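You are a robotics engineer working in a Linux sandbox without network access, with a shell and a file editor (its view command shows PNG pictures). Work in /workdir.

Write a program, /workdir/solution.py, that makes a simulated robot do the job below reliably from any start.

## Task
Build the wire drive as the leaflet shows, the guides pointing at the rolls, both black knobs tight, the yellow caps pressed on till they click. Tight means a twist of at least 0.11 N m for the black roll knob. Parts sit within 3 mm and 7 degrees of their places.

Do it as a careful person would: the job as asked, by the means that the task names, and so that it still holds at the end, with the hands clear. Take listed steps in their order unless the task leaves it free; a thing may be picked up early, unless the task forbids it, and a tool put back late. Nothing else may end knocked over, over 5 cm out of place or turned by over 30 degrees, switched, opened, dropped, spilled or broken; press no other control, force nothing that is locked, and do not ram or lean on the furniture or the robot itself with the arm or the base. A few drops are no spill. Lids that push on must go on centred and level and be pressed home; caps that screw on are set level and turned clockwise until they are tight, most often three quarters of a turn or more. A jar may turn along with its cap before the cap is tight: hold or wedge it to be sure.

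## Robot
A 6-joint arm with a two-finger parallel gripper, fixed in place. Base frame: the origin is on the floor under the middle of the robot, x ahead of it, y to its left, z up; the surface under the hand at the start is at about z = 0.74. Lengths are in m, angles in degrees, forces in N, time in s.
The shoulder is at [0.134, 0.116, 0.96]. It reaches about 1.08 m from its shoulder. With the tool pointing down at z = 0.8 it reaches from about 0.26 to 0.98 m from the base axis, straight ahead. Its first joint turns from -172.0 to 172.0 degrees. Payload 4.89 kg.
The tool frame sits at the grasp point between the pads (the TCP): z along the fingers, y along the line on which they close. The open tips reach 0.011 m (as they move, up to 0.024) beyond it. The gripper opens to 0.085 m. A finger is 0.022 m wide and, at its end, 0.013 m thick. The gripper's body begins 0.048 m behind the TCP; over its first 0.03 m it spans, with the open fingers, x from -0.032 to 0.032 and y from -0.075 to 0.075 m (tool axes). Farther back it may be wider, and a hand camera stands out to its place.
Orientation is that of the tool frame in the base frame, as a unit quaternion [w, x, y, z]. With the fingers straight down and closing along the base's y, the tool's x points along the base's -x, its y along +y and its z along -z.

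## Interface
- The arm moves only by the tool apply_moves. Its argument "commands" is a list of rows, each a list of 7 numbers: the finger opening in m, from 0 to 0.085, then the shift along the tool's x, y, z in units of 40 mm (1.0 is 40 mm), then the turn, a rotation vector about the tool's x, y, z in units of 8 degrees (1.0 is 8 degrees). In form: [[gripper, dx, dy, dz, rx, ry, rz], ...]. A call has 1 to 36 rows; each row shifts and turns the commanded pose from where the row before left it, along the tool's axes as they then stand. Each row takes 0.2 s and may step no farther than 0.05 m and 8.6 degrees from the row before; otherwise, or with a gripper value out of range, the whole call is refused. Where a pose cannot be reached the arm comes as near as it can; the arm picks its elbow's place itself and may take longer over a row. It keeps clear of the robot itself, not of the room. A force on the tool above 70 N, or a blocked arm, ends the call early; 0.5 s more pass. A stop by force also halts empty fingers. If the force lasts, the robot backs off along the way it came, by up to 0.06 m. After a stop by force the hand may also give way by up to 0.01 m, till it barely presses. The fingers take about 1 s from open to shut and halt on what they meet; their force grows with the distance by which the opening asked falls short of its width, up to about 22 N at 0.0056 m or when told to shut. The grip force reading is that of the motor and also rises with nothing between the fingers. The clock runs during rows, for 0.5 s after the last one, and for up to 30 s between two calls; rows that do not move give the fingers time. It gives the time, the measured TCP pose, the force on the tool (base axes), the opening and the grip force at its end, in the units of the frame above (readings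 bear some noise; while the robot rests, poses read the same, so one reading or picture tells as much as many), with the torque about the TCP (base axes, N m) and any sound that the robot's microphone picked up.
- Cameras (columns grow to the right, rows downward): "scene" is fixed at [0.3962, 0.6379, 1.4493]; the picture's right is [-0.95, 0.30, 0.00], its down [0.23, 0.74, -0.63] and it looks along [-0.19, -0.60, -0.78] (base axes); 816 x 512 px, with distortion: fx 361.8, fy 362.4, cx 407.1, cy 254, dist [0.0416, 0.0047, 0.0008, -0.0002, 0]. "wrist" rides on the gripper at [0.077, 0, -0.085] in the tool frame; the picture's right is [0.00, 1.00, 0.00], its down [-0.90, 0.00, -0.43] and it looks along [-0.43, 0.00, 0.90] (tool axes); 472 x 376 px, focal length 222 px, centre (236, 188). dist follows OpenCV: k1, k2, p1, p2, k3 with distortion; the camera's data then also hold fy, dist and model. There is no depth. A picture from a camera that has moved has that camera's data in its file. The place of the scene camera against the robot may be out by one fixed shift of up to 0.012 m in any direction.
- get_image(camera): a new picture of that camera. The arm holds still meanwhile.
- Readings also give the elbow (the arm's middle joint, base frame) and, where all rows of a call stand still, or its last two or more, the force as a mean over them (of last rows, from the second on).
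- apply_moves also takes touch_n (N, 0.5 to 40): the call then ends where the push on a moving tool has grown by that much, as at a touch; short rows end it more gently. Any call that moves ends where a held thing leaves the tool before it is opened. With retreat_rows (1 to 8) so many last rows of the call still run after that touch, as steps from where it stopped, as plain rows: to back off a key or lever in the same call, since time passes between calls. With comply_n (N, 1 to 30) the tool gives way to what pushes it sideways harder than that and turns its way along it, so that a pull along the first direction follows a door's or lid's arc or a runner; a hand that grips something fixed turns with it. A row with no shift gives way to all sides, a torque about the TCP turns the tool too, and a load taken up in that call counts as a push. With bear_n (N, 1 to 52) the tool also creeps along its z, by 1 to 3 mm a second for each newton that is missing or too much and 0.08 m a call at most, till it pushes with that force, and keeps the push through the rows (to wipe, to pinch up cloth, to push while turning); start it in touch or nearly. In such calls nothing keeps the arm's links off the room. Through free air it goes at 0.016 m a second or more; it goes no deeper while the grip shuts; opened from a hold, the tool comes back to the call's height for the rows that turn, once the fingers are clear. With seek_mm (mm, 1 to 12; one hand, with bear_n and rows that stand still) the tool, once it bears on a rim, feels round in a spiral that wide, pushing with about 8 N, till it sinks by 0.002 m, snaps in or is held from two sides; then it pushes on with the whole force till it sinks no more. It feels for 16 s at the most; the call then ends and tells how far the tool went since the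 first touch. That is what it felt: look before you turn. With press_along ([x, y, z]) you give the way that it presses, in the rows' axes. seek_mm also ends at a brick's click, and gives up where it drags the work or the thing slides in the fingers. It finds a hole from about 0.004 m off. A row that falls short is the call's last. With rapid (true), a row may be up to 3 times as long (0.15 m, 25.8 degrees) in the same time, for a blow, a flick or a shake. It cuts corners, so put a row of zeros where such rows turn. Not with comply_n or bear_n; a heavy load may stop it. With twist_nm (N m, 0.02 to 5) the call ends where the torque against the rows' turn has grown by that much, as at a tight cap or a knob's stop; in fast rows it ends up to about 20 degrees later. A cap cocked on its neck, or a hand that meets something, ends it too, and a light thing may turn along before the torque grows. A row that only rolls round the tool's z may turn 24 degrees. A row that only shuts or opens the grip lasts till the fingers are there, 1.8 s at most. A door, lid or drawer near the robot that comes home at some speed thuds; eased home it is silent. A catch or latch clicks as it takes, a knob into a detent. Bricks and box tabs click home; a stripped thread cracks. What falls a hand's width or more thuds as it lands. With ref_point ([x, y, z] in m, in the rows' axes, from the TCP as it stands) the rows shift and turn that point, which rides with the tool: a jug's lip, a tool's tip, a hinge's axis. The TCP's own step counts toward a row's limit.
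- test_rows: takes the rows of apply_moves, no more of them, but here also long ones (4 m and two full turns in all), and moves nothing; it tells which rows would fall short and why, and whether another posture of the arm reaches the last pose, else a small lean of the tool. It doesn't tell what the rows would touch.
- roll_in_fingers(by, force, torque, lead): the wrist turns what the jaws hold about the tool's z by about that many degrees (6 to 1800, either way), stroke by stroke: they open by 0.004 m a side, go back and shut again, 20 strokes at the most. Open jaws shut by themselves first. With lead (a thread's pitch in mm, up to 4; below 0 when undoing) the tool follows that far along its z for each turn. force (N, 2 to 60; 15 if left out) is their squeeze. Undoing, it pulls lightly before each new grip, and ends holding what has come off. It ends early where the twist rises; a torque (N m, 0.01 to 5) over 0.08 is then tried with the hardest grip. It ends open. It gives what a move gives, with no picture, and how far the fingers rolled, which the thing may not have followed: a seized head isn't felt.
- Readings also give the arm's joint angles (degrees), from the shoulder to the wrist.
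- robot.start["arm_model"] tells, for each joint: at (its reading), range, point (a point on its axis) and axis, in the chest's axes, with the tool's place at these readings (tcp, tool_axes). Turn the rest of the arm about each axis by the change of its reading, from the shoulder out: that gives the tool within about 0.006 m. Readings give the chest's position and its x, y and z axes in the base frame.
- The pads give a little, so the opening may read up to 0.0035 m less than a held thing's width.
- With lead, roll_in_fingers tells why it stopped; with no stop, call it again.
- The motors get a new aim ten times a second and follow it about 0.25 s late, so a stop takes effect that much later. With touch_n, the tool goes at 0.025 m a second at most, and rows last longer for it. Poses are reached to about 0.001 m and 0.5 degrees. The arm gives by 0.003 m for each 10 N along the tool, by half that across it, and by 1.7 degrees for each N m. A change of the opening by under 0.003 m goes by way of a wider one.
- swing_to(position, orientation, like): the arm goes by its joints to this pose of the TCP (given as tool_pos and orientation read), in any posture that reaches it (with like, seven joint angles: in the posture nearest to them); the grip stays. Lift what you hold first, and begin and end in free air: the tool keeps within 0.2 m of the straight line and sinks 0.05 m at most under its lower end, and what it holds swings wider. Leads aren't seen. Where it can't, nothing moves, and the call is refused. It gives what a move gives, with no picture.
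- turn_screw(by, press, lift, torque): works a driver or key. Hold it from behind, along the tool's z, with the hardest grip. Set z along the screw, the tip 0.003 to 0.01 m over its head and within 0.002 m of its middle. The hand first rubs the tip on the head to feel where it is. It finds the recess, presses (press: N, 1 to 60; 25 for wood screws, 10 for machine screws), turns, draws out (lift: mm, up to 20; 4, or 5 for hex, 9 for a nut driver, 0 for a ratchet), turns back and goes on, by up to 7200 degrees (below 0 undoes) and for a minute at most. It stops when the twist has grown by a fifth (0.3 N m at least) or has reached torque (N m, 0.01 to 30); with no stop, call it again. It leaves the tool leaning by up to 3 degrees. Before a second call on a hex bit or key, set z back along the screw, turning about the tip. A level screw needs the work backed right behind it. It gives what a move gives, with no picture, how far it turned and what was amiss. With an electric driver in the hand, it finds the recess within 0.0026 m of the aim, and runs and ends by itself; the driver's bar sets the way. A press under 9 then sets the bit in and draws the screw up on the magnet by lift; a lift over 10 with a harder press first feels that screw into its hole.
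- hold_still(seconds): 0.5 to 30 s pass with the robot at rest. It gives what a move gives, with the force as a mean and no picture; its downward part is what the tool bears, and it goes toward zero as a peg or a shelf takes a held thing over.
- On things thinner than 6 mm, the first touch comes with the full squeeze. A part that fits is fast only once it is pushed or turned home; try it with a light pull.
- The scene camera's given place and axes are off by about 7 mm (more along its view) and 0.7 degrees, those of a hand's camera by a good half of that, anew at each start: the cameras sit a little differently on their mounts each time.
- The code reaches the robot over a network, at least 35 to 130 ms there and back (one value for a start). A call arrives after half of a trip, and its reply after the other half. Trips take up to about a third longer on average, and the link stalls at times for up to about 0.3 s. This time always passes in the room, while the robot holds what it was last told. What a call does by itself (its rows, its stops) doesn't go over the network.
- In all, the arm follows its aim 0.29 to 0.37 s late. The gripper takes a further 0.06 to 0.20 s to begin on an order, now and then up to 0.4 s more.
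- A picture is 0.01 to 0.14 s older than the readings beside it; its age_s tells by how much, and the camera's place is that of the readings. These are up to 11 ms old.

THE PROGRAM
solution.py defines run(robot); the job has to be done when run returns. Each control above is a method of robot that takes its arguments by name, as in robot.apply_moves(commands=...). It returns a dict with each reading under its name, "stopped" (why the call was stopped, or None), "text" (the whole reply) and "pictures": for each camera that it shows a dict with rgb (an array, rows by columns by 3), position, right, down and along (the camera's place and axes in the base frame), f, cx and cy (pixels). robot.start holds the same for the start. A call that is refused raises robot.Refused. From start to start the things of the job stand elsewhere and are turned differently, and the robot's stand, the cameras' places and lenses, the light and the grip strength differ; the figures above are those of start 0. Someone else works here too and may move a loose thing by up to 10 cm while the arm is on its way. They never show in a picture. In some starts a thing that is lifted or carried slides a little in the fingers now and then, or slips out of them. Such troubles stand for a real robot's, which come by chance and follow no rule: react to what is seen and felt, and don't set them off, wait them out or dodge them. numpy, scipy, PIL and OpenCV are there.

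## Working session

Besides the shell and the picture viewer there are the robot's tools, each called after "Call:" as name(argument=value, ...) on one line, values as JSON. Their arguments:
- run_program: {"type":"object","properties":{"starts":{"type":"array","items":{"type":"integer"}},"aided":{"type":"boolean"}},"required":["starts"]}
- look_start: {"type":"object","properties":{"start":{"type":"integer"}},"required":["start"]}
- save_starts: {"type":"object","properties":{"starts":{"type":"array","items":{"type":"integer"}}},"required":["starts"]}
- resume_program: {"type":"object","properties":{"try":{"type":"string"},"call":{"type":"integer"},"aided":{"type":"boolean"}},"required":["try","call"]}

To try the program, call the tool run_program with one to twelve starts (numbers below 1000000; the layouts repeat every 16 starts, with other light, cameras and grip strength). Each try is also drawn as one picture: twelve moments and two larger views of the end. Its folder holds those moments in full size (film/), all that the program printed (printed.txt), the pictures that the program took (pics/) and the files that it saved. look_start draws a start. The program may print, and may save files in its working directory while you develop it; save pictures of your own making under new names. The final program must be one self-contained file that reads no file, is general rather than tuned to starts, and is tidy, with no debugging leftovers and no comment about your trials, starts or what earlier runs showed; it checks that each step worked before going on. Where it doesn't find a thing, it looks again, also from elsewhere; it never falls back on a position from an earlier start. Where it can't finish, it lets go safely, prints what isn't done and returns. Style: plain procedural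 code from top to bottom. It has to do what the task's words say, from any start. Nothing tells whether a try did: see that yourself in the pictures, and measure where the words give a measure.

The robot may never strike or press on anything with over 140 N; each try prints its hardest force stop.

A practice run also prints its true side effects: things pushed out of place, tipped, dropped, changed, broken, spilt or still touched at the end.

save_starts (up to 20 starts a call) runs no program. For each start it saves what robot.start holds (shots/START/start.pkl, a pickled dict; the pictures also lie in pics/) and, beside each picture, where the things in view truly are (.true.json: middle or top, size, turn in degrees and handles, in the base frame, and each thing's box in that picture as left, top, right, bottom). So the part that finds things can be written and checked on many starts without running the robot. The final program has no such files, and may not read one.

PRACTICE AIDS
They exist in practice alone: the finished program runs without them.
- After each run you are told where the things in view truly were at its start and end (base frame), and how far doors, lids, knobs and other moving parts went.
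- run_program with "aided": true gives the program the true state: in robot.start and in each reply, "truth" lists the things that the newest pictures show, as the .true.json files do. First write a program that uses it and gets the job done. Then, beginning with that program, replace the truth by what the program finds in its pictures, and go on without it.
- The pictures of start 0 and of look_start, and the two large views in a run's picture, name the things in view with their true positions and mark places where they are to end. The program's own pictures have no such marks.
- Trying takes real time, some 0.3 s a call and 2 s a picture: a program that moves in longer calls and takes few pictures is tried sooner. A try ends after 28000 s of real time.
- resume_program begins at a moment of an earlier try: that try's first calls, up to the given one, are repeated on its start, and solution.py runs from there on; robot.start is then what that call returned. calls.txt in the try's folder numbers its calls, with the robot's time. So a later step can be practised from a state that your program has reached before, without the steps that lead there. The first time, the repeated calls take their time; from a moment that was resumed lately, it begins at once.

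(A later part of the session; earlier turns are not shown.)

```bash
cd /workdir; cat src/50_parts.py src/60_plan.py
```

```text
# ---------------------------------------------------------------- finding the parts

# Each material's shades: their share, then the means and spreads of their three tones, all in hundredths.
SHADES = {
    "wood": [(88, -2, 0, 0, 10, 2, 3), (3, 15, -4, 3, 15, 3, 4), (9, -30, 1, -1, 20, 3, 4)],
    "steel": [(10, -50, 2, -1, 18, 5, 6), (20, -21, -5, 8, 18, 4, 4), (50, 24, -9, 14, 22, 4, 5), (20, 50, 0, 1, 20, 3, 4)],
    "black": [(24, -114, 0, 2, 45, 5, 8), (76, -78, -8, 14, 32, 4, 5)],
    "brass": [(28, -91, 20, -62, 25, 6, 18), (31, -58, 11, -43, 20, 5, 13), (21, -17, 4, -35, 22, 4, 12),
              (20, 16, -4, -15, 22, 5, 13)],
    "blue": [(100, -32, -45, 60, 28, 12, 14)],
    "red": [(23, -94, 76, -2, 28, 20, 8), (77, -28, 62, 9, 16, 18, 5)],
    "green": [(49, -60, -76, -33, 35, 17, 8), (51, -18, -56, -20, 14, 12, 6)],
    "orange": [(32, -44, 45, -47, 30, 8, 13), (68, -12, 29, -29, 17, 11, 11)],
    "yellow": [(28, -55, 8, -76, 22, 4, 19), (39, 0, -1, -43, 16, 4, 17), (33, 1, 3, -69, 14, 3, 13)],
}
# The ways that each part can lie: the turn (degrees about x and y) from upright, and the range of yaws that differ.
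RESTS = {
    "block": [(0, 0, 180), (0, 90, 360), (90, 0, 360)],
    "pinion": [(0, 0, 1), (0, 180, 1), (0, 90, 360), (0, 120, 360)],
    "gear": [(0, 0, 1), (0, 180, 1), (0, 90, 360), (0, 142, 360)],
    "roll": [(0, 0, 1), (0, 90, 180)],
    "knob": [(0, 0, 1), (0, 90, 180)],
    "cap": [(0, 0, 1), (0, 90, 180)],
    "red arm": [(0, 0, 360), (180, 0, 360), (-90, 0, 360)],
    "green arm": [(0, 0, 360), (180, 0, 360), (-90, 0, 360)],
    "blue guide": [(0, 0, 360)], "brass guide": [(0, 0, 360)], "tensioner": [(0, 0, 360)],
    "dog hole": [(0, 0, 1)],
}
BORDER = 120


def tones_of(picture):
    """Each pixel's brightness, redness and blueness against those of the wood round about.
    A channel that is burnt out is given the value that it would have on wood."""
    to_tones = np.float32([[1 / 3, 1, 0], [1 / 3, -1, -1], [1 / 3, 0, 1]])
    rgb = cv2.GaussianBlur(picture.rgb, (0, 0), 0.6)
    logs, burnt = np.log(rgb + 10), rgb > 247
    tones = logs @ to_tones
    wood = (np.abs(tones - [5.0, 0.14, -0.21]) < [0.7, 0.1, 0.14]).all(2) & ~picture.covered & ~burnt.any(2)
    usual = np.median(np.vstack([tones[wood][::7], [5.0, 0.14, -0.21]]), axis=0).astype(np.float32)
    tint = np.float32([usual[1], 0, usual[2]])
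    tones = np.where(burnt, (logs - tint).max(2, keepdims=True) + tint, logs) @ to_tones
    for leeway in ([0.7, 0.07, 0.1], [0.4, 0.05, 0.07]):
        wood = (np.abs(tones - usual) < leeway).all(2) & ~picture.covered
        sums = np.dstack([tones * wood[..., None], wood]).astype(np.float32)
        overall = sums.mean((0, 1)) + np.float32([5.0, 0.14, -0.21, 1]) / 1000
        sums = cv2.blur(cv2.blur(sums, (61, 61)), (61, 61)) + 0.01 * overall
        usual = sums[..., :3] / sums[..., 3:]
    return tones - usual


def edge_field(image, faint):
    """Each pixel's edge as a complex number: the strength (0 to 1) at twice the angle of its normal."""
    slope = (cv2.Sobel(image, cv2.CV_32F, 1, 0) + 1j * cv2.Sobel(image, cv2.CV_32F, 0, 1)).reshape(*image.shape[:2], -1)
    return (slope ** 2).sum(2) / ((np.abs(slope) ** 2).sum(2) + faint ** 2)


def evidence_in(picture):
    """Padded maps of how much more (up to 1) or less (down to -1) each pixel looks like a material than like wood,
    of the edges, and of what is seen."""
    tones, likelihoods = 100 * tones_of(picture), {}
    for material, shades in SHADES.items():
        likelihoods[material] = sum(
            shade[0] / shade[4:].prod() * (1 + (tones - shade[1:4]) ** 2 @ shade[4:] ** -2 / 12) ** -7.5
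            for shade in np.float32(shades))
    floor = 0.05 * sum(likelihoods.values()) + 1e-8
    wood = likelihoods.pop("wood") + floor
    maps = {material: np.log((likelihood + floor) / wood) / 3 for material, likelihood in likelihoods.items()}
    maps["any"] = np.max(list(maps.values()), axis=0)
    maps["steel"] = np.maximum(maps["steel"], -0.35)  # it mirrors the wood
    edges = edge_field(cv2.GaussianBlur(picture.rgb, (0, 0), 0.6), 90)
    maps.update(across=edges.real, aslant=edges.imag, seen=1)
    return {key: np.pad(np.float32(value * ~picture.covered), BORDER) for key, value in maps.items()}


def cover(picture, things):
    """Marks the pixels that these things take up."""
    covered = np.zeros(picture.covered.shape, np.uint8)
    for thing in things:
        for solid in thing.shape.solids:
            paint(covered, project(picture, inv(picture.camera) @ thing.frame, solid), 1)
    picture.covered = picture.covered | (cv2.dilate(covered, np.ones((5, 5), np.uint8)) > 0)


def at_height(picture, pixels, height):
    """The points at this height that pixels show."""
    flat = (pixels - picture.centre) / picture.focal
    rays = flat @ picture.camera[:3, :2].T + picture.camera[:3, 2]
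    return picture.camera[:3, 3] + rays * (height - picture.camera[2, 3]) / np.minimum(rays[..., 2:], -0.05)


def disc(radius):
    return cv2.getStructuringElement(cv2.MORPH_ELLIPSE, (2 * radius + 1, 2 * radius + 1))


def stencil(picture, shape, frame):
    """A small map of which material shows where, counted from 1, and the place of its corner in the padded maps."""
    pixels = project(picture, inv(picture.camera) @ frame, shape.corners) + BORDER
    corner = np.floor(pixels.min(0)).astype(int) - 5
    labels = np.zeros(np.minimum(np.ceil(pixels.max(0)).astype(int) - corner + 6, 400)[::-1], np.uint8)
    pieces = np.split(pixels - corner, shape.splits)
    toward = picture.camera[:3, 3] - frame[:3, 3]
    for k in np.argsort(carry(frame, shape.middles) @ (toward / norm(toward) + 2 * UP)):
        paint(labels, pieces[k], shape.materials.index(shape.materials[k]) + 1)
    return labels, corner


def match(picture, evidence, name, frame, reach):
    """Shifts a part over the bench by up to reach pixels, to where its colours and edges fit best, and rates it."""
    shape = SHAPES[name]
    part = SimpleNamespace(name=name, shape=shape, frame=frame, score=-np.inf, seen=0, fill=0, clutter=1)
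    labels, corner = stencil(picture, shape, frame)
    (x0, y0), (x1, y1) = corner - reach, corner + labels.shape[::-1] + reach
    if min(x0, y0) < 0 or y1 > evidence["seen"].shape[0] or x1 > evidence["seen"].shape[1]:
        return part
    middle = carry(inv(picture.camera), middle_of(part))
    edges = edge_field(labels, 0.1) * 0.0018 * picture.focal / middle[2]
    wanted = {material: labels == shape.materials.index(material) + 1 for material in shape.materials if material != "hole"}
    wanted.update(across=edges.real, aslant=edges.imag)
    scores = cv2.matchTemplate(np.dstack([evidence[key][y0:y1, x0:x1] for key in wanted]),
                               np.dstack(list(wanted.values())).astype(np.float32), cv2.TM_CCORR)
    _, part.score, _, (x, y) = cv2.minMaxLoc(scores)
    window = np.s_[y0 + y:y0 + y + labels.shape[0], x0 + x:x0 + x + labels.shape[1]]
    inside, seen = np.uint8(labels > 0), evidence["seen"][window]
    rim = cv2.dilate(inside, disc(5)) - cv2.dilate(inside, disc(2))
    part.seen = (seen * inside).sum() / inside.sum()
    part.fill = part.score / ((seen * (inside + np.abs(edges))).sum() + 1)
    part.clutter = (rim * (evidence["any"][window] > 0.4)).sum() / ((seen * rim).sum() + 1)
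    pixel = project(picture, np.eye(4), middle[None])[0] + [x - reach, y - reach]
    part.frame = nudge(*at_height(picture, pixel, middle_of(part)[2]) - middle_of(part)) @ frame
    return part


def middle_of(part):
    return carry(part.frame, part.shape.middle)


def lying(name, rest, yaw, point):
    """The frame of a part that lies in this way with its middle over a point."""
    frame = nudge(rz=yaw) @ nudge(rx=rest[0] * DEG, ry=rest[1] * DEG)
    corners = carry(frame, SHAPES[name].corners)
    return nudge(*point - [*(corners.max(0) + corners.min(0))[:2] / 2, corners[:, 2].min()]) @ frame


def sharpen(picture, part):
    """Refines a resting part's place by its edges."""
    first = part.frame

    def frame_for(x):
        return nudge(*first[:3, 3] + [x[0], x[1], 0], rz=x[2]) @ pose(first[:3, :3], 0)

    x, part.support = fit_edges(part.shape, [picture], lambda _, x: inv(picture.camera) @ frame_for(x),
                                [0.002, 0.002, 0.1])
    part.frame = frame_for(x)


def best_lying(job, picture, evidence, name, rest, centre, reach):
    """The best match of a part that lies in this way round a pixel, over all yaws."""
    def trial(yaw):
        frame = lying(name, rest, yaw * DEG, at_height(picture, centre, job.bench))
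        pixels = project(picture, inv(picture.camera) @ frame, SHAPES[name].corners)
        wanted, now = at_height(picture, np.array([centre, (pixels.min(0) + pixels.max(0)) / 2]), job.bench + 0.009)
        return match(picture, evidence, name, nudge(*wanted - now) @ frame, reach)

    def retrial(part, turn):
        middle = middle_of(part)
        return match(picture, evidence, name, nudge(*middle, rz=turn * DEG) @ nudge(*-middle) @ part.frame, 4)

    trials = sorted(map(trial, range(0, rest[2], 20)), key=lambda part: -part.score)[:2]
    trials = [retrial(part, turn) for part in trials for turn in ((0, -7, 7) if rest[2] > 1 else (0,))]
    best = max(trials, key=lambda part: part.score)
    best.upright = rest[:2] == (0, 0)
    return best


def identify(job, picture, evidence, blob):
    """The part that best explains a blob of pixels. Parts stand upright, unless one of their kind was lost."""
    rows, columns = np.nonzero(blob)
    centre = np.array([columns.min() + columns.max(), rows.min() + rows.max()]) / 2
    middle = at_height(picture, centre, job.bench + 0.009)
    scale = picture.focal / carry(inv(picture.camera), middle)[2]
    within = {key: value[rows + BORDER, columns + BORDER] for key, value in evidence.items()}
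    found = []
    for name, rests in RESTS.items():
        size, likeness = np.ptp(SHAPES[name].corners, axis=0) * scale, within[SHAPES[name].materials[0]]
        share = ((likeness > 0.4) & (likeness > within["any"] - 0.25)).sum() / size[:2].prod()
        if (0.06 < share or name == "roll") and 0.25 < len(rows) / size[:2].prod() < 9:
            reach = int(np.clip(abs(max(np.ptp(rows), np.ptp(columns)) - size.max()) / 2, 0.005 * scale, 36)) + 2
            found += [best_lying(job, picture, evidence, name, rest, centre, reach)
                      for rest in (rests if name in job.lost else rests[:1])]
    return max(found, key=lambda part: part.score * (1 if part.upright else 0.92), default=None)


def find_parts(job, picture, near=None, radius=np.inf):
    """The parts that the picture shows on the bench, or on so much of it."""
    cover(picture, fixtures(job))
    evidence, inner = evidence_in(picture), np.s_[BORDER:-BORDER, BORDER:-BORDER]
    foreign = (evidence["any"] > 0.4) | (np.hypot(evidence["across"], evidence["aslant"]) > 0.5)
    foreign = cv2.morphologyEx(np.uint8(foreign), cv2.MORPH_CLOSE, disc(3))[inner]
    pixels = np.moveaxis(np.indices(foreign.shape)[::-1], 0, -1)
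    points = at_height(picture, pixels, job.bench + 0.009)
    grain = carry(inv(picture.camera), points)[..., 2] / picture.focal
    u, v, _ = np.moveaxis(carry(inv(job.drive), points), -1, 0)
    thickness = cv2.distanceTransform(foreign, cv2.DIST_L2, 3) * grain
    foreign[cv2.distanceTransform(np.uint8(thickness < 0.036), cv2.DIST_L2, 3) * grain < 0.042] = 0
    untried = (np.abs(u) < 0.68) & (-0.22 < v) & (v < 0.38) & (grain < 0.0023)
    if near is not None:
        untried &= norm(points - near, axis=2) < radius
    parts = []
    while (seeds := thickness * foreign * untried).max() > 0.0052:
        seed = np.unravel_index(seeds.argmax(), seeds.shape)
        span = norm(points - points[seed], axis=2)
        blobs = cv2.connectedComponents(foreign * (span < 0.075))[1]
        part = identify(job, picture, evidence, blobs == blobs[seed])
        if part and part.fill > 0.2 and part.clutter < 0.35:
            sharpen(picture, part)
            part.grain = grain[seed]
            parts.append(part)
            taken = np.zeros_like(foreign)
            for solid in part.shape.solids:
                paint(taken, project(picture, inv(picture.camera) @ part.frame, solid), 1)
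            foreign[cv2.dilate(taken, disc(4)) > 0] = 0
            untried &= span > 0.008
        else:
            untried &= (span > 0.04) | (blobs != blobs[seed])
    return parts


# ---------------------------------------------------------------- choosing a grip

ANY_WAY = tuple(range(0, 360, 10))
# The grips to fit a part with: the fingertips' place on it (mm), its width there, and the tool's headings against it.
GRIPS = {
    "block": [((0, 0, 12), 13.8, (0, 180)), ((0, 0, 12), 16, (90, 270))],
    "pinion": [((0, 0, 11.5), 16, ANY_WAY)],
    "gear": [((0, 0, 10.5), 18, ANY_WAY)],
    "roll": [((0, 0, 2), 36.6, ANY_WAY)],
    "blue guide": [((-25, 0, -5), 14, (180,))],
    "brass guide": [((-25, 0, -5), 14, (180,))],
    "knob": [((0, 0, 9.5), 25, ANY_WAY)],
    "red arm": [((-43, -5.65, 2.5), 14.5, (180,))],
    "green arm": [((43, -5.65, 2.5), 14.5, (0,))],
    "tensioner": [((-25, 0, -5), 14.6, (180,))],
    "cap": [((0, 0, 3), 16, ANY_WAY)],
}
HOVER = 0.045


def lattice(x, y, z):
    return np.stack(np.meshgrid(x, y, z), -1).reshape(-1, 3)


@cache
def hand_points(width, opening):
    """Points that fill the room taken by the hand while it shuts from the opening to the width."""
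    tip, sides = tip_depth(width), []
    for back in np.arange(0, 0.073, 0.004):
        wide = np.interp(back, [0.017, 0.02, 0.048, 0.072], [0.011, 0.014, 0.014, 0.02])
        thick = np.interp(back, [0.017, 0.048], [0.013, 0.034])
        sides.append(lattice(np.linspace(-wide, wide, 6), np.linspace(width / 2, opening / 2 + thick, 6), tip - back))
    sides.append(lattice(np.linspace(-0.032, 0.032, 7), np.linspace(0, opening / 2 + 0.034, 7), [-0.048, -0.063]))
    sides.append(lattice(np.linspace(-0.06, 0.042, 9), np.linspace(0, 0.06, 6), [-0.078, -0.1, -0.13, -0.16]))
    sides.append(lattice(np.linspace(0.055, 0.097, 5), [0, 0.008, 0.016], [-0.076, -0.1, -0.12]))
    points = np.vstack(sides)
    return np.vstack([points, points * [1, -1, 1]])


@cache
def skin(name):
    """Points a millimetre apart along the edges of a part."""
    return np.vstack([np.linspace(a, b, int(norm(b - a) / 0.001) + 2) for a, b in SHAPES[name].ends])


def gap(points, things, enough):
    """The least distance of the points from things with a shape and a frame; below 0 where they sink in."""
    for thing in things:
        local = carry(inv(thing.frame), points)
        low, high = thing.shape.corners.min(0), thing.shape.corners.max(0)
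        local = local[((local > low - enough) & (local < high + enough)).all(1)]
        for planes in thing.shape.planes if len(local) else []:
            enough = min(enough, (local @ planes[:, :3].T + planes[:, 3]).max(1).min())
    return enough


def fixtures(job):
    return [SimpleNamespace(shape=shape, frame=job.drive) for shape in (DRIVE, STAND)] + job.fitted


def surroundings(job, part):
    return fixtures(job) + [other for other in job.loose if other is not part and apart(other.frame, part.frame) < 0.22]


def hidden_share(job, part, eye):
    """How much of the part the drive hides from this eye."""
    points, frame = carry(part.frame, skin(part.name)[::40]), inv(job.drive)
    return np.logical_or(*[behind(shape, carry(frame, points), carry(frame, eye)) for shape in (DRIVE, STAND)]).mean()


def fitting_grips(part):
    for tips, width, turns in GRIPS[part.name] if part.upright else []:
        for turn in turns:
            tool = tool_pose(carry(part.frame, np.array(tips) / 1000), yaw_of(part.frame) + turn * DEG)
            yield SimpleNamespace(tool=tool @ nudge(z=-tip_depth(width / 1000)), width=width / 1000, cost=0, final=True)


def pinch(points, tips):
    """Where pads with their tips in this pose meet the points on either side, if they would hold them there."""
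    x, y, z = carry(inv(tips), points).T
    touched, surely = (np.abs(x) < 0.0125) & (z < 0.001), (np.abs(x) < 0.0085) & (z < -0.002)
    if not surely.any():
        return None
    low, high = y[touched].min(), y[touched].max()
    flat = points @ np.column_stack([np.cross(tips[:3, 1], UP), UP])
    left, right = flat[surely & (y < low + 0.0004)], flat[surely & (y > high - 0.0004)]
    if not (len(left) and len(right) and 0.012 < high - low < 0.066):
        return None
    askew = np.maximum(left.min(0) - right.max(0), right.min(0) - left.max(0)).max()
    return (low, high) if askew < 0.001 and min(np.ptp(left[:, 0]), np.ptp(right[:, 0])) > 0.0019 else None


def fetching_grips(job, part, tilt):
    """All grips at this tilt that hold the part well enough to bring it to a better place."""
    points, middle = carry(part.frame, skin(part.name)), middle_of(part)
    lowest = job.bench + 0.002
    for heading in yaw_of(part.frame) + np.array(ANY_WAY) * DEG:
        ahead = np.array([np.cos(heading), np.sin(heading), 0])
        reach = int(np.abs((points - middle) @ ahead).max() / 0.004) + 1
        for along, height in product(np.arange(-reach, reach + 1) * 0.004, {lowest, max(points[:, 2].max() - 0.01, lowest)}):
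            point = (middle + along * ahead) * [1, 1, 0] + (height + 0.011 * abs(np.sin(tilt))) * UP
            tips = tool_pose(point, heading, tilt)
            sides = pinch(points, tips)
            if sides:
                width = round(sides[1] - sides[0], 3)
                cost = 0.12 * norm(carry(tips, [0, sum(sides) / 2, -0.006]) - middle) + 0.04 * width + 0.008 * abs(tilt)
                yield SimpleNamespace(tool=tips @ nudge(y=sum(sides) / 2, z=-tip_depth(width)), width=width, cost=cost,
                                      final=False)


def rate_grip(job, part, grip, margin):
    """How good a grip is with the fingers open by this margin a side: by the hand's room and the camera's view."""
    hover = grip.tool @ nudge(z=-HOVER)
    if not (reachable(grip.tool) and reachable(hover, 0.004)):
        return -np.inf
    hand = hand_points(grip.width, grip.width + 2 * margin)
    points = carry(grip.tool, hand)
    if points[:, 2].min() < job.bench + 0.001:
        return -np.inf
    way_in = [carry(hover, hand[::3]) + rise * UP for rise in (0, 0.025, 0.05)]
    room = gap(np.vstack([points] + way_in), surroundings(job, part), 0.01)
    if room < 0.002:
        return -np.inf
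    backward = carry(inv(job.drive), points)[:, 1] - 0.4 * (points[:, 2] - job.bench)
    beyond = backward.max() - max(carry(inv(job.drive) @ part.frame, part.shape.corners)[:, 1].max(), 0.2)
    hidden = hidden_share(job, part, carry(hover, MOUNT[:3, 3]))
    return room + margin - 0.25 * max(beyond, 0) - 0.005 * hidden


def best_grip(job, part, grips, best=None):
    """The best of these grips and the best so far. Those that need less turning are tried first."""
    grips = list(grips)
    for grip in grips:
        grip.cost += 0.001 * abs(wrap(heading_of(grip.tool) - heading_of(job.aim)))
        grip.cost += 0.006 * sum(norm(grip.tool - failed) < 0.3 and apart(grip.tool, failed) < 0.01 for failed in job.failed)
    for grip, margin in product(sorted(grips, key=lambda grip: grip.cost), (0.007, 0.0035)):
        if best is None or best.merit < 0.01 + margin - grip.cost - 0.001:
            merit = rate_grip(job, part, grip, margin) - grip.cost
            if merit > (best.merit if best else 0 if grip.final else -np.inf):
                best = SimpleNamespace(**vars(grip), merit=merit, opening=grip.width + 2 * margin)
    return best


def choose_grip(job, part):
    """The best grip to fit the part with or, failing that, to fetch it with."""
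    best = best_grip(job, part, fitting_grips(part))
    for tilt in np.array([0, 15, -15, 30, -30, 38, -42, -52]) * DEG:
        if best is None or not best.final and best.merit < 0.011 - 0.008 * abs(tilt):
            best = best_grip(job, part, fetching_grips(job, part, tilt), best)
    if best is None:
        raise RuntimeError(f"the {part.name} lies where it can't be gripped")
    return best


def way_out(job, part):
    """The shift after which the gripped part can go straight up: back along the fingers, and aside if need be."""
    points = np.vstack([carry(part.frame, skin(part.name)[::9]), carry(job.at, hand_points(part.width, part.width)[::3])])
    things, back = surroundings(job, part), -0.022 * job.at[:3, 2]
    best = -np.inf, back
    for distance, turn in [(0, 0), *product((0.012, 0.024, 0.04), np.arange(8) * np.pi / 4)]:
        shift = back + distance * np.array([np.cos(turn), np.sin(turn), 0])
        steps = [shift * share for share in (0.3, 0.6)] + [shift + rise * UP for rise in np.arange(0, 0.07, 0.008)]
        room = gap(np.vstack([points + step for step in steps]), things, 0.005)
        if room > best[0]:
            best = room, shift
        if room == 0.005:
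            break
    return best[1]
```

```bash
cd /workdir; cat src/70_pick.py src/80_fit.py; cat hooks/log.py hooks/truth.py; cat dev/build.sh dev/odd.py dev/sheet.py dev/data.py
```

```text
# ---------------------------------------------------------------- keeping track of the loose parts

# Views of the bench: the spot in the drive's frame, the heading against its y, and the distance, slant and tilt.
SURVEY = [(-0.39, 0.03, 0, 0.35, 8, 0), (-0.15, 0.03, 0, 0.35, 8, 0), (0.15, 0.03, 0, 0.35, 8, 0),
          (0.39, 0.03, 0, 0.35, 8, 0), (0.33, 0.22, 0, 0.33, 12, 0), (0, 0.22, 0, 0.33, 5, -5), (-0.33, 0.22, 0, 0.33, 12, 0)]
SEARCH = [(-0.11, 0.03, -80, 0.28, 35, 15), (0, -0.06, 0, 0.26, 30, 10), (0.11, 0.03, 80, 0.28, 35, 15),
          (0.1, 0.16, 70, 0.26, 10, 0), (-0.1, 0.16, -70, 0.26, 10, 0)]
SEARCH += [(u * side, v, 25 * side, 0.26, 15, 0) for v, side in ((-0.04, 1), (0.14, -1), (0.3, 1))
           for u in (-0.55, -0.35, -0.15, 0.15, 0.35, 0.55)]


def quality(job, part):
    """How far a sighting is trusted. Places where the fingers have found nothing count for less."""
    misses = sum(norm(middle_of(part) - point) < 0.015 for point in job.misses)
    return part.seen ** 2 * part.support * min(part.fill, 0.6) / np.sqrt(part.grain) * 0.3 ** misses


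def take_note(job, picture, near=None, radius=np.inf):
    """Brings the list of loose parts up to date with a picture. Returns the parts that it adds."""
    found = [part for part in find_parts(job, picture, near, radius) if part.name != "dog hole" and part.seen > 0.4
             and part.fill > 0.25 and part.support > 0.28 and part.clutter < 0.25]
    kept = []
    for old in job.loose:
        pixels = project(picture, inv(picture.camera) @ old.frame, skin(old.name)[::40])
        plain = near is not None and norm(middle_of(old) - near) < radius - 0.01 and in_view(picture, pixels).mean() > 0.9
        rivals = [new for new in found if norm(middle_of(new) - middle_of(old)) < 0.028]
        if not plain and all(0.8 * quality(job, old) > quality(job, new) for new in rivals):
            kept.append(old)
            found = [new for new in found if all(new is not rival for rival in rivals)]
    job.loose = kept + found
    return found


def forget(job, part):
    job.loose = [other for other in job.loose if other is not part]


def survey(job, u, v, turn, distance, slant, tilt):
    job.grip = OPEN
    spot = carry(job.drive, [u, v, -DRIVE_HEIGHT])
    take_note(job, look_at(job, spot, yaw_of(job.drive) + (90 + turn) * DEG, distance, slant * DEG, tilt * DEG))


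def inspect(job, part):
    """Looks at a part from close by, from a side that the drive doesn't hide. Returns it as now seen, if it's there."""
    middle, views = middle_of(part), []
    for turn, slant in product((0, -30, 30, -60, 60, -90, 90, -125, 125), (15, 30, 45)):
        view = middle, swivel(middle) + turn * DEG, 0.18, slant * DEG, max(slant - 25, 0) * DEG
        tool = view_pose(job, *view)
        hidden = hidden_share(job, part, carry(tool, MOUNT[:3, 3]))
        views.append((hidden + 0.0005 * abs(turn) + 0.003 * slant + (not reachable(tool)), view))
    job.grip = OPEN
    picture = look_at(job, *min(views, key=lambda each: each[0])[1])
    forget(job, part)
    found = take_note(job, picture, middle, 0.125)
    return next((new for new in found if new.name == part.name and norm(middle_of(new) - middle) < 0.025), None)


def locate(job, name):
    """A loose part of this kind, just seen from close by. Where none is known, the bench is searched."""
    views = SEARCH[:5] + SURVEY + SEARCH[5:] + SURVEY + SEARCH
    for _ in range(len(views) + 20):
        known = [part for part in job.loose if part.name == name and quality(job, part) > 0.15]
        if known:
            part = inspect(job, max(known, key=lambda part: quality(job, part)))
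            if part:
                return part
        elif views:
            if len(views) < len(SURVEY + SEARCH) + 18:
                job.lost.add(name)
            survey(job, *views.pop(0))
    raise LookupError(f"the {name} was not found")


# ---------------------------------------------------------------- picking up and putting down

def follow(job, part):
    """Tells from a new picture whether the part is still in its place, and refines that place."""
    picture = snap(job)
    cover(picture, fixtures(job))
    now = match(picture, evidence_in(picture), part.name, part.frame, 8)
    if now.seen < 0.5:
        return True
    sharpen(picture, now)
    if now.fill < 0.2 or now.support < 0.25:
        return False
    part.frame = now.frame
    return True


def holding(job):
    return job.held is not None and job.reply["opening"] > job.held.width - 0.005


def let_go(job, opening):
    """Opens the fingers and draws them back."""
    job.held = None
    set_grip(job, opening)
    move(job, drawn_in(job.aim @ nudge(z=-HOVER)), step=0.02, rest=2)


def pick_up(job, part, grip):
    """Grips the part and lifts it clear of its neighbours; part.hold is its pose in the tool's frame."""
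    hold = inv(grip.tool) @ part.frame
    job.grip = grip.opening
    travel(job, grip.tool @ nudge(z=-HOVER))
    if not follow(job, part):
        job.misses.append(middle_of(part))
        raise RuntimeError(f"the {part.name} is no longer where it was seen")
    tool = part.frame @ inv(hold)
    settle(job, tool @ nudge(z=-0.032), within=0.001)
    if move(job, tool, step=0.01, touch_n=8, rest=2):
        job.failed.append(grip.tool)
        let_go(job, grip.opening)
        raise RuntimeError(f"the fingers met something beside the {part.name}")
    set_grip(job, 0)
    part.width = job.reply["opening"]
    if abs(part.width - grip.width) > 0.004:
        job.failed.append(grip.tool)
        job.misses.append(middle_of(part))
        let_go(job, max(grip.opening, part.width + 0.006))
        raise RuntimeError(f"the fingers did not shut on the {part.name}")
    miss = (inv(job.at) @ tool)[:3, 3]
    part.hold = nudge(miss[0], 0, miss[2]) @ hold
    if part.name == "block" and part.upright and (part.width > 0.015) != (grip.width > 0.015):
        part.hold = part.hold @ nudge(rz=np.pi / 2)
    job.held = part
    forget(job, part)
    measure_hold(job, part)
    if move(job, nudge(*way_out(job, part)) @ job.aim, step=0.015):
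        raise RuntimeError(f"lifting the {part.name} was stopped")


def measure_hold(job, part):
    """Measures the part in the fingers. Returns how far it has slid between the pads, and how far it has turned."""
    pads = nudge(z=tip_depth(part.width) - 0.006)

    def hold_for(x):
        return pads @ nudge(*x[:3], ry=x[3]) @ inv(pads) @ part.hold

    x, part.support = fit_edges(part.shape, [snap(job)], lambda picture, x: inv(MOUNT @ job.mount) @ hold_for(x),
                                [0.001, 0.0005, 0.0005, 0.02], reach=4)
    part.hold = hold_for(x)
    return norm(x[:3]), abs(x[3])


def free_place(job, part):
    """The tool's pose that stands the held part on a free spot, where it can be gripped for fitting."""
    up = part.hold[:3, 2]
    tilt = np.clip(wrap(np.pi - np.arctan2(-up[0], up[2])), -52 * DEG, 38 * DEG)
    spots = carry(job.drive, lattice(np.r_[-0.44:-0.19:0.03, 0.2:0.45:0.03], np.r_[0:0.17:0.03], -DRIVE_HEIGHT))
    others = np.array([middle_of(other) for other in job.loose] + [tool[:3, 3] for tool in job.failed] + [job.drive[:3, 3]])
    room = np.minimum(norm((spots[:, None] - others)[..., :2], axis=2).min(1), 0.1)
    stretch = norm((spots - SHOULDER)[:, :2], axis=1)
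    merits = room - 0.07 * norm(spots - job.at[:3, 3], axis=1) - 0.5 * np.maximum(np.abs(stretch - 0.6) - 0.18, 0)
    for spot, turn in product(spots[np.argsort(-merits)[:25]], (0, -45, 45, -90, 90, -135, 135)):
        tool = tool_pose([0, 0, 0], swivel(spot) + turn * DEG, tilt)
        corners = carry(tool @ part.hold, part.shape.corners)
        tool = nudge(*spot - [*corners.mean(0)[:2], corners[:, 2].min()]) @ tool
        part.frame = tool @ part.hold
        hand = carry(tool, hand_points(round(part.width, 3), round(part.width, 3) + 0.012))
        if reachable(tool) and gap(hand, surroundings(job, part), 0.01) > 0.008:
            if not part.upright or best_grip(job, part, fitting_grips(part)):
                return tool
    raise RuntimeError(f"there is no free spot for the {part.name}")


def put_down(job, part):
    tool = free_place(job, part)
    travel(job, nudge(z=0.02) @ tool)
    move(job, nudge(z=-0.008) @ tool, step=0.005, touch_n=3)
    if not holding(job):
        raise RuntimeError(f"the {part.name} slipped out")
    part.frame = job.at @ part.hold
    job.loose.append(part)
    let_go(job, part.width + 0.012)


# ---------------------------------------------------------------- fitting the parts

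# The leaflet's steps: the part, its seat in the drive's frame (mm) and yaw, and how high over that it begins to enter.
STEPS = [
    ("block", (0, 18.5, 0), 0, 6.6), ("pinion", (0, -21.2, 0), 0, 21.3),
    ("gear", (-32, 0, 0), 0, 30.3), ("gear", (32, 0, 0), 0, 30.3),
    ("roll", (-32, 0, 9.5), 0, 21), ("roll", (32, 0, 9.5), 0, 21),
    ("blue guide", (-84, 18.5, 15.3), 0, 10), ("brass guide", (84, 18.5, 15.3), 180, 10),
    ("knob", (-32, 0, 22), 0, 8.3), ("knob", (32, 0, 22), 0, 8.3),
    ("red arm", (-16, 64.2, 10), 0, 24.8), ("green arm", (16, 64.2, 10), 0, 24.8),
    ("tensioner", (-70, 95, 17.8), -90, 10), ("tensioner", (70, 95, 17.8), -90, 10),
    ("cap", (-16, 64.2, 26), 0, 8.8), ("cap", (16, 64.2, 26), 0, 8.8),
]
PROUD = {"knob": 0.0066, "cap": 0.002}  # how high these rest over their seats till they are screwed or pressed home


def tool_for(part, seat):
    """The upright pose of the tool that has the held part in this seat."""
    heading = heading_of(seat @ inv(part.hold))
    tool = tool_pose([0, 0, 0], heading)
    return nudge(*seat[:3, 3] - (tool @ part.hold)[:3, 3]) @ tool


def roomiest(job, part, seat):
    """The seat, turned as far as the part's symmetry allows to give the hand most room."""
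    width, period = round(part.width, 3), RESTS[part.name][0][2]

    def merit(seat):
        tool = tool_for(part, seat)
        room = gap(carry(tool, hand_points(width, width + 0.008)), fixtures(job), 0.008)
        return room - 0.001 * abs(wrap(heading_of(tool) - swivel(tool[:3, 3]))) - (not reachable(tool))

    return max((seat @ nudge(rz=turn * DEG) for turn in range(0, 360, max(period, 10))), key=merit)


def height_over(job, part, seat):
    return (job.at @ part.hold)[2, 3] - seat[2, 3]


def lower_into(job, part, seat, entry):
    """Lowers the held part into its seat, and feels round for the way in where it lands on the rim."""
    travel(job, nudge(z=entry + 0.008) @ tool_for(part, seat))
    slid, turned = measure_hold(job, part)
    if slid > 0.003 or turned > 3 * DEG:
        raise RuntimeError(f"the {part.name} has slid in the fingers")
    tool, proud = tool_for(part, seat), PROUD.get(part.name, 0)
    settle(job, nudge(z=entry + 0.003) @ tool)
    move(job, nudge(z=proud - 0.003) @ tool, step=0.005, touch_n=5)
    for _ in range(2):
        if holding(job) and height_over(job, part, seat) > proud + 0.0014:
            send(job, [], rest=3, bear_n=10, seek_mm=3)
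    if not holding(job):
        raise RuntimeError(f"the {part.name} slipped out")
    if not -0.003 < height_over(job, part, seat) < proud + 0.002:
        raise RuntimeError(f"the {part.name} did not go into its seat")


def tighten(job, part, seat):
    """Screws the knob down till the twist rises, then tries it with a slow turn."""
    job.held, rolled = None, 0
    for _ in range(8):
        reply = take_reading(job, job.robot.roll_in_fingers(by=1800, force=15, torque=0.16, lead=1.0))
        job.aim, job.grip, rolled = job.at, reply["opening"], rolled + reply.get("fingers rolled", 0)
        foot = max(PROUD["knob"] - 0.001 * rolled / 360, 0)
        settle(job, tool_pose(tool_for(part, seat)[:3, 3] + foot * UP, heading_of(job.at)), within=0.001)
        if reply["stopped"]:
            set_grip(job, 0)
            send(job, [job.aim @ nudge(rz=turn * DEG) for turn in range(1, 13)], twist_nm=0.12)
            twist = -take_reading(job, job.robot.hold_still(seconds=0.5))["wrist_torque"][2]
            if twist > 0.13:
                return
    raise RuntimeError("the knob did not come tight")


def press_home(job, part, seat):
    """Presses the cap till it clicks: in the grip first, then with the shut fingertips."""
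    for force in (13, 16):
        if not job.clicked:
            send(job, [], rest=8, bear_n=force)
    if not job.clicked:
        let_go(job, part.width + 0.008)
        set_grip(job, 0)
        settle(job, tool_pose(carry(seat, [0, 0, 0.02 + tip_depth(0)]), heading_of(job.at)))
        send(job, [], rest=12, bear_n=30)
    if not job.clicked:
        raise RuntimeError("the cap did not click")


def check_seat(job, part, seat):
    """Measures the released part in a picture. Tells whether it sits where it should."""
    picture = snap(job)
    x, part.support = fit_edges(part.shape, [picture], lambda _, x: inv(picture.camera) @ seat @ nudge(*x[:3], rz=x[3]),
                                [0.0005, 0.0005, 0.001, 0.03], reach=2)
    part.frame = seat @ nudge(*x[:3], rz=x[3])
    return True


def take_part(job, name):
    """Gets a part of this kind into the grip that fits it, by way of a free spot where it lies awkwardly."""
    for _ in range(5):
        part = locate(job, name)
        grip = choose_grip(job, part)
        pick_up(job, part, grip)
        if grip.final:
            return part
        put_down(job, part)
    raise RuntimeError(f"the {name} could not be gripped for fitting")


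def fit_part(job, name, place, yaw, entry):
    part = take_part(job, name)
    seat = roomiest(job, part, job.drive @ nudge(*np.array(place) / 1000, rz=yaw * DEG))
    job.clicked = False
    lower_into(job, part, seat, entry / 1000)
    if name == "knob":
        tighten(job, part, seat)
    if name == "cap":
        press_home(job, part, seat)
    let_go(job, part.width + 0.008)
    if not check_seat(job, part, seat):
        raise RuntimeError(f"the {name} is not in its seat")
    job.fitted.append(part)


def recover(job):
    """Frees the hand after a setback: puts down what it still holds, or looks where a part fell."""
    part = job.held
    send(job, [], rest=3)
    if holding(job):
        put_down(job, part)
    elif part:
        job.held, job.grip = None, OPEN
        job.lost.add(part.name)
        below = job.at[:3, 3] * [1, 1, 0] + job.bench * UP
        take_note(job, look_at(job, below, swivel(below), 0.3, 12 * DEG))


def do_step(job, step):
    for _ in range(8):
        try:
            recover(job)
            return fit_part(job, *step)
        except RuntimeError as trouble:
            print("Setback:", trouble)
    raise RuntimeError(f"the {step[0]} could not be fitted")


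def run(robot):
    job, done = start_job(robot), 0
    try:
        find_drive(job)
        for view in SURVEY:
            survey(job, *view)
        for step in STEPS:
            do_step(job, step)
            done += 1
        print("The wire drive is built.")
    except (RuntimeError, LookupError, robot.Refused) as trouble:
        print(f"Stopped: {trouble}. Not fitted:", ", ".join(step[0] for step in STEPS[done:]))
    with suppress(RuntimeError, robot.Refused):
        recover(job)
        travel(job, drawn_in(raised(job.aim, job.bench + 0.25)))
import sys, traceback
EV, ST = [], SimpleNamespace(job=None, truth=None, n=0, f=None)
def say(*a):
    print(f"{ST.job.reply['clock'] if ST.job else 0:6.1f} #{ST.n}", *a, file=ST.f, flush=True)
def uv(p): return (carry(inv(ST.job.drive), p) * 1000).round()
def true_near(name, point):
    c = [t for t in ST.truth or [] if NAMES.get(t['name']) == name]
    return min(c, key=lambda t: norm(np.array(t['centre']) - point)) if c else None
def versus(name, frame):
    t = true_near(name, carry(frame, SHAPES[name].middle))
    if t is None: return ''
    f = true_part(t).frame; per = RESTS[name][0][2]
    dy = 0 if per == 1 else ((yaw_of(f) - yaw_of(frame)) / DEG + per / 2) % per - per / 2
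    d = np.array(t['centre']) - carry(frame, SHAPES[name].middle)
    return f"true-est(tool) {(ST.job.at[:3, :3].T @ d * 1000).round(1)} dyaw {dy:.0f} " + ' '.join(f"{k}={t[k]}" for k in t if k not in ('name', 'centre', 'yaw', 'size', 'box', 'foot_top_z', 'boxes', 'handles'))
class Proxy:
    def __init__(s, r): s.r = r; s.start = r.start; s.Refused = r.Refused
    def __getattr__(s, k):
        def call(**kw):
            r = getattr(s.r, k)(**kw); ST.n += 1
            if k == 'get_image':
                ST.truth = r.get('truth'); j = ST.job; tags = [f.name for f in traceback.extract_stack()[-8:-1] if f.name not in ('inner', 'snap')]
                EV.append(dict(n=ST.n, tags=tags, truth=ST.truth, at=j.at, opening=j.reply['opening'], held=j.held and (j.held.name, j.held.hold, j.held.width), fitted=[(p.name, p.frame) for p in j.fitted]))
            else:
                extra = [l for l in r['text'].split('\n') if not l.startswith(('clock', 'tool_pos', 'joint', 'elbow', 'chest', 'orientation', 'contact_force', 'truth', 'grasp', 'opening', 'wrist_t', 'mean f'))]
                if extra: say('     ', k, {a: b for a, b in kw.items() if a != 'commands'}, 'uv', uv(np.array(r['tool_pos'])) if hasattr(ST.job, 'drive') else '', 'op', r['opening'], 'F', r['contact_force'], ' | '.join(extra)[:230])
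            return r
        return call
def watch(name, after):
    f = globals()[name]
    def inner(*a, **k):
        try: r = f(*a, **k)
        except (RuntimeError, LookupError) as e:
            if not hasattr(e, 'said'): say('!!', name, e); e.said = 1
            raise
        after(r, *a); return r
    globals()[name] = inner
def sight(p): return p and f"{p.name}{'' if p.upright else '*'} {uv(middle_of(p))[:2]} f{p.fill:.2f} s{p.support:.2f} c{p.clutter:.2f} v{p.seen:.2f} q{quality(ST.job, p):.1f}"
def dump(): pickle.dump(dict(ev=EV, drive=getattr(ST.job, 'drive', None), mount=ST.job.mount), open('ev.pkl', 'wb'))
watch('start_job', lambda r, robot: setattr(ST, 'job', r))
watch('find_drive', lambda r, job: say('drive', job.drive[:3, 3].round(4), round(yaw_of(job.drive) / DEG, 2)))
watch('survey', lambda r, job, *v: say('survey', v, len(job.loose), sorted(p.name for p in job.loose) if v == SURVEY[-1] else ''))
watch('inspect', lambda r, job, p: say('inspect', sight(p), '->', sight(r), versus(r.name, r.frame) if r else ''))
watch('choose_grip', lambda g, job, p: say('  grip', 'final' if g.final else 'FETCH', f"t{tilt_of(g.tool) / DEG:.0f} w{g.width * 1000:.0f} o{g.opening * 1000:.0f} m{g.merit * 1000:.0f}"))
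watch('follow', lambda r, job, p: say('  follow', r, versus(p.name, p.frame)))
watch('measure_hold', lambda r, job, p: say(f"  hold slid {r[0] * 1000:.1f} turned {r[1] / DEG:.1f} s{p.support:.2f} op{job.reply['opening'] * 1000:.1f}", versus(p.name, job.at @ p.hold)))
watch('lower_into', lambda r, job, p, seat, e: say('  lowered', six(inv(seat) @ job.at @ p.hold)))
watch('check_seat', lambda r, job, p, seat: (say('  SEAT', p.name, r, f"s{p.support:.2f}", six(inv(seat) @ p.frame)[[0, 1, 2, 5]], versus(p.name, seat), f"cpu {time.process_time():.0f}"), EV[-1].update(seat=(p.name, seat)), dump()))
watch('put_down', lambda r, job, p: say('  put down', uv(middle_of(p))))
for _n in ('pick_up', 'tighten', 'press_home', 'take_part', 'fit_part', 'recover', 'locate'): watch(_n, lambda *a: None)
_run = run
def run(robot):
    np.set_printoptions(suppress=True, linewidth=200); cv2.setNumThreads(1)
    ST.f = open('log.txt', 'w')
    try: _run(Proxy(robot))
    finally: dump(); ST.f.close()
import pickle, time
NAMES = {"small pinion": "pinion", "guide block": "block", "blue inlet guide": "blue guide", "brass outlet guide": "brass guide", "large gear": "gear", "feed roll": "roll", "red pressure arm": "red arm", "green pressure arm": "green arm", "orange tensioner": "tensioner", "black roll knob": "knob", "yellow pivot cap": "cap"}
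def true_part(t):
    name = NAMES[t['name']]; c = np.array(t['centre'], float); yaw = t['yaw'] * DEG
    if 'guide' in name or name == 'tensioner': f = nudge(*c, rz=yaw + np.pi)
    elif 'arm' in name: f = nudge(*c, rz=yaw) @ nudge(-0.0307 if name[0] == 'g' else 0.0307, 0.0177, -0.0093)
    else: f = nudge(*c, rz=yaw) @ nudge(z=-t['size'][2] / 2)
    return SimpleNamespace(name=name, shape=SHAPES[name], frame=f, tilt=t.get('tilt', 0), upright=True)
def true_parts(truth): return [true_part(t) for t in truth or [] if t['name'] in NAMES]
def six(f): return np.r_[f[:3, 3] * 1000, Rotation.from_matrix(f[:3, :3]).as_rotvec() / DEG].round(1)
#!/bin/bash
# usage: dev/build.sh [hook files...]   (no hook = the real program)
cd /workdir
cat src/*.py "$@" > solution.py
python3 -m py_compile solution.py && wc -l solution.py
import sys,re,glob
def short(l):
    l=re.sub(r"stopped in row \d+: ","",l.rstrip())
    l=re.sub(r"the force on the tool changed.*","touch",l);l=l.replace("; the commanded pose is now the measured one","").replace("the tool went since the first touch","went").replace("true-est(tool)","T").replace("apply_moves ","")
    return re.sub(r" +"," ",l)[:200]
ctx=int(sys.argv[1])
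for f in sys.argv[2:]:
    L=open(f+'/log.txt').read().split('\n');show=set()
    for i,l in enumerate(L):
        m=re.search(r"true-est\(tool\) \[(.*?)\] dyaw (-?\d+) tilt=(\d+)",l)
        odd='!!' in l or 'SEAT' in l and ' False' in l
        if m: odd|=max(abs(float(x)) for x in m[1].split())>2.9 or abs(int(m[2]))>4 or int(m[3])>3
        m=re.search(r"slid ([\d.]+) turned ([\d.]+)",l)
        if m: odd|=float(m[1])>1.8 or float(m[2])>2
        if odd: show|=set(range(i-ctx,i+1))
    print('==',f)
    for i in sorted(show):
        if i>=0: print(short(L[i]))
import sys,cv2,glob,pickle,numpy as np
# sheet.py run n n n ... (call numbers of the log); n:x,y crops 156x124 at 3x
tiles=[];run=None
for a in sys.argv[1:]:
    if not a[0].isdigit():
        run=a;ns=[e['n'] for e in pickle.load(open(run+'/ev.pkl','rb'))['ev']];fs=sorted(glob.glob(run+'/pics/*wrist.png'),key=lambda f:int(f.split('/')[-1].split('_')[0]))[1:];continue
    n=int(a.split(':')[0]);i=next(i for i,m in enumerate(ns) if m>=n);im=cv2.imread(fs[i])
    if ':' in a:
        x,y=map(int,a.split(':')[1].split(','));im=cv2.resize(im[max(y-62,0):y+63,max(x-78,0):x+79],(472,376),interpolation=cv2.INTER_CUBIC)
    cv2.putText(im,f"{run.split('start')[-1]} #{ns[i]}",(4,16),0,.55,(0,0,255),2);tiles.append(im)
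n=min(4,len(tiles));tiles+=[tiles[0]*0]*(-len(tiles)%n)
cv2.imwrite('/workdir/v/a.png',np.vstack([np.hstack(tiles[i:i+n]) for i in range(0,len(tiles),n)]))
exec(open('/workdir/dev/lib.py').read());exec(open('/workdir/hooks/truth.py').read())
cv2.setNumThreads(1)
EXTRA={7:[("orange tensioner",[.533,.657,.747],44),("red pressure arm",[.414,.715,.749],108),("blue inlet guide",[.516,.81,.747],-85),("brass outlet guide",[.651,.527,.747],112),("yellow pivot cap",[.717,.504,.747],0)],12:[("orange tensioner",[.848,.028,.747],-95)]}
def layout_truth(k):
    th={}
    for f in glob.glob(f'/workdir/shots/{k%16}/pics/*.true.json'):
        for t in json.load(open(f))['things']: th[tuple(t['centre'])]=t
    for n,c,y in EXTRA.get(k%16,[]): th.setdefault(tuple(c),dict(name=n,centre=c,yaw=y,size=[0,0,.014]))
    return true_parts(th.values())
def run_job(d):
    k=int(d.split('start')[-1]);drive,mount=pickle.load(open(d+'/cal.pkl','rb'))
    return SimpleNamespace(k=k,drive=drive,mount=mount,calibrated=True,bench=drive[2,3]-.072,truth=layout_truth(k),fitted=[],loose=[],lost=set(),failed=[],misses=[],held=None)
def run_pics(d,job,opening=.085):
    for f in sorted(glob.glob(d+'/pics/*wrist.png'))[1:]:
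        p=wrist_picture(job,shot_of(f),opening);p.file=f;yield p
SURVEYS=sorted(glob.glob('/workdir/runs/009_*')+glob.glob('/workdir/runs/013_*'))
def events(d):
    """yield (job, event, picture) of a logged run"""
    D=pickle.load(open(d+'/ev.pkl','rb'));fs=sorted(glob.glob(d+'/pics/*wrist.png'),key=lambda f:int(f.split('/')[-1].split('_')[0]))[1:]
    for e,f in zip(D['ev'],fs):
        job=SimpleNamespace(k=int(d.split('start')[-1]),drive=D['drive'],mount=D['mount'],calibrated=True,bench=D['drive'][2,3]-.072,loose=[],lost=set(),failed=[],misses=[],held=None,at=e['at'],
            fitted=[SimpleNamespace(name=n,shape=SHAPES[n],frame=fr) for n,fr in e['fitted']])
        e['pic']=lambda job=job,f=f,e=e:wrist_picture(job,shot_of(f),e['opening']);e['file']=f
        yield job,e
def event(d,n): return next((j,e) for j,e in events(d) if e['n']>=n)
```

```bash
cd /workdir; cat dev/stat.py; for s in 32 33 34 36 37 41 43 46; do awk '/hold slid/{buf=""} /touch_n.: 5|seek_mm/{ match($0,/uv \[[^]]*\]/); u=substr($0,RSTART,RLENGTH); match($0,/F \[[^]]*\]/); f=substr($0,RSTART,RLENGTH); buf=buf ((index($0,"seek_mm"))?" SEEK ":" T ") u " " f} /lowered/{match($0,/\[.*\]/); low=substr($0,RSTART,RLENGTH)} /SEAT (red|green)/{print "'$s'", $4, buf, low}' runs/015_start$s/log.txt | tr -s ' '; done
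```

```text
import sys,re,collections,numpy as np
S=collections.defaultdict(lambda:collections.defaultdict(list))
for f in sys.argv[1:]:
    name=None;holds=[]
    for l in open(f+'/log.txt'):
        m=re.search(r"inspect ([a-z ]+?)\*? \[",l)
        if m: name=m[1];holds=[]
        m=re.search(r"slid ([\d.]+) turned ([\d.]+) s([\d.]+) op([\d.]+)",l)
        if m:
            holds.append(list(map(float,m.groups())))
            if len(holds)==2: S[name]['slid'].append(holds[1][0]);S[name]['turn'].append(holds[1][1]);S[name]['ratio'].append(holds[1][2]/max(holds[0][2],.01));S[name]['op'].append(holds[1][3])
        m=re.search(r"lowered \[(.*?)\]",l)
        if m: S[name]['h'].append(float(m[1].split()[2]))
        m=re.search(r"SEAT ([a-z ]+) (True|False) s([\d.]+) \[(.*?)\]",l)
        if m: v=list(map(float,m[4].split()));S[m[1]]['sup'].append(float(m[3]));S[m[1]]['z'].append(v[2]);S[m[1]]['yaw'].append(v[3]);S[m[1]]['xy'].append(np.hypot(*v[:2]))
for n,d in S.items(): print(f"{n:12}",*[f"{k} {min(v):.2g}/{np.median(v):.3g}/{max(v):.2g} " for k,v in d.items()])
32 red T uv [-60. 57. 38.] F [1.2, -0.2, -0.5] SEEK uv [-59. 58. 38.] F [1.3, 1.5, 0.6] SEEK uv [-60. 58. 38.] F [-0.8, -0.9, 1.0] [ 0.1 0.6 1.6 -0.2 -0.6 -0.3]
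32 green T uv [59. 57. 37.] F [0.4, -0.6, -0.2] [-0.9 -0.4 0.9 -0.1 0.4 0.5]
33 red T uv [-60. 57. 38.] F [0.9, -0.9, 0.2] SEEK uv [-59. 57. 37.] F [0.8, 0.6, 0.4] [ 1.4 -1. 1.2 0.2 -0. -0.9]
33 green T uv [60. 58. 62.] F [0.0, -0.4, -1.0] SEEK uv [61. 58. 37.] F [-0.5, 1.1, 0.3] [-0.3 -0.9 1.2 0.3 0.6 0.7]
34 red T uv [-57. 60. 38.] F [-0.6, 0.1, -1.2] SEEK uv [-57. 59. 37.] F [-0.1, 1.7, -0.7] SEEK uv [-58. 60. 37.] F [2.7, 11.4, 6.7] [ 0.8 -0.8 1.6 1.1 -0.2 -2. ]
34 green T uv [60. 60. 38.] F [-1.4, -1.2, -0.3] SEEK uv [60. 59. 38.] F [1.0, -0.5, -0.4] SEEK uv [60. 58. 38.] F [0.1, 1.5, -1.2] [-0.5 -0.7 1.8 0.4 0.7 -0.3]
36 red T uv [-58. 58. 38.] F [-0.5, -0.1, 0.5] [ 0.3 -0.4 1.4 -0.1 -0.3 -0. ]
37 red T uv [-58. 60. 39.] F [-0.3, -0.3, 0.5] [ 0. 0.1 1. -0. 0.1 -0. ]
37 green T uv [59. 60. 39.] F [-2.7, 0.7, 0.1] [-0.2 -0.5 1.1 -0.2 0.2 0.3]
41 red T uv [-58. 58. 37.] F [0.2, -0.4, 0.4] [ 0. -0.2 1.1 0.1 -0.3 -0. ]
41 green T uv [60. 58. 60.] F [-0.1, -0.1, -0.4] SEEK uv [59. 57. 36.] F [0.0, 0.6, 0.9] [-1.4 -0.2 0.9 -0.3 0. -1.3]
43 red T uv [-60. 59. 36.] F [0.4, -0.2, -0.1] [ 0.4 0.3 0.6 -0.2 0.3 0. ]
43 green T uv [57. 59. 61.] F [0.5, -0.6, -0.7] SEEK uv [58. 59. 37.] F [-1.3, 1.3, 0.7] [ 0.1 -0.7 0.7 0.3 -0.1 1.5]
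46 red T uv [-59. 59. 38.] F [-0.1, -0.1, -1.0] [ 0.7 0.3 1. 0.1 -0. 0.1]
46 green T uv [59. 59. 62.] F [-0.3, 0.3, -1.4] SEEK uv [58. 59. 37.] F [0.9, -0.6, 0.7] [-0.7 0.2 0.9 0. 0.5 -0.8]
```

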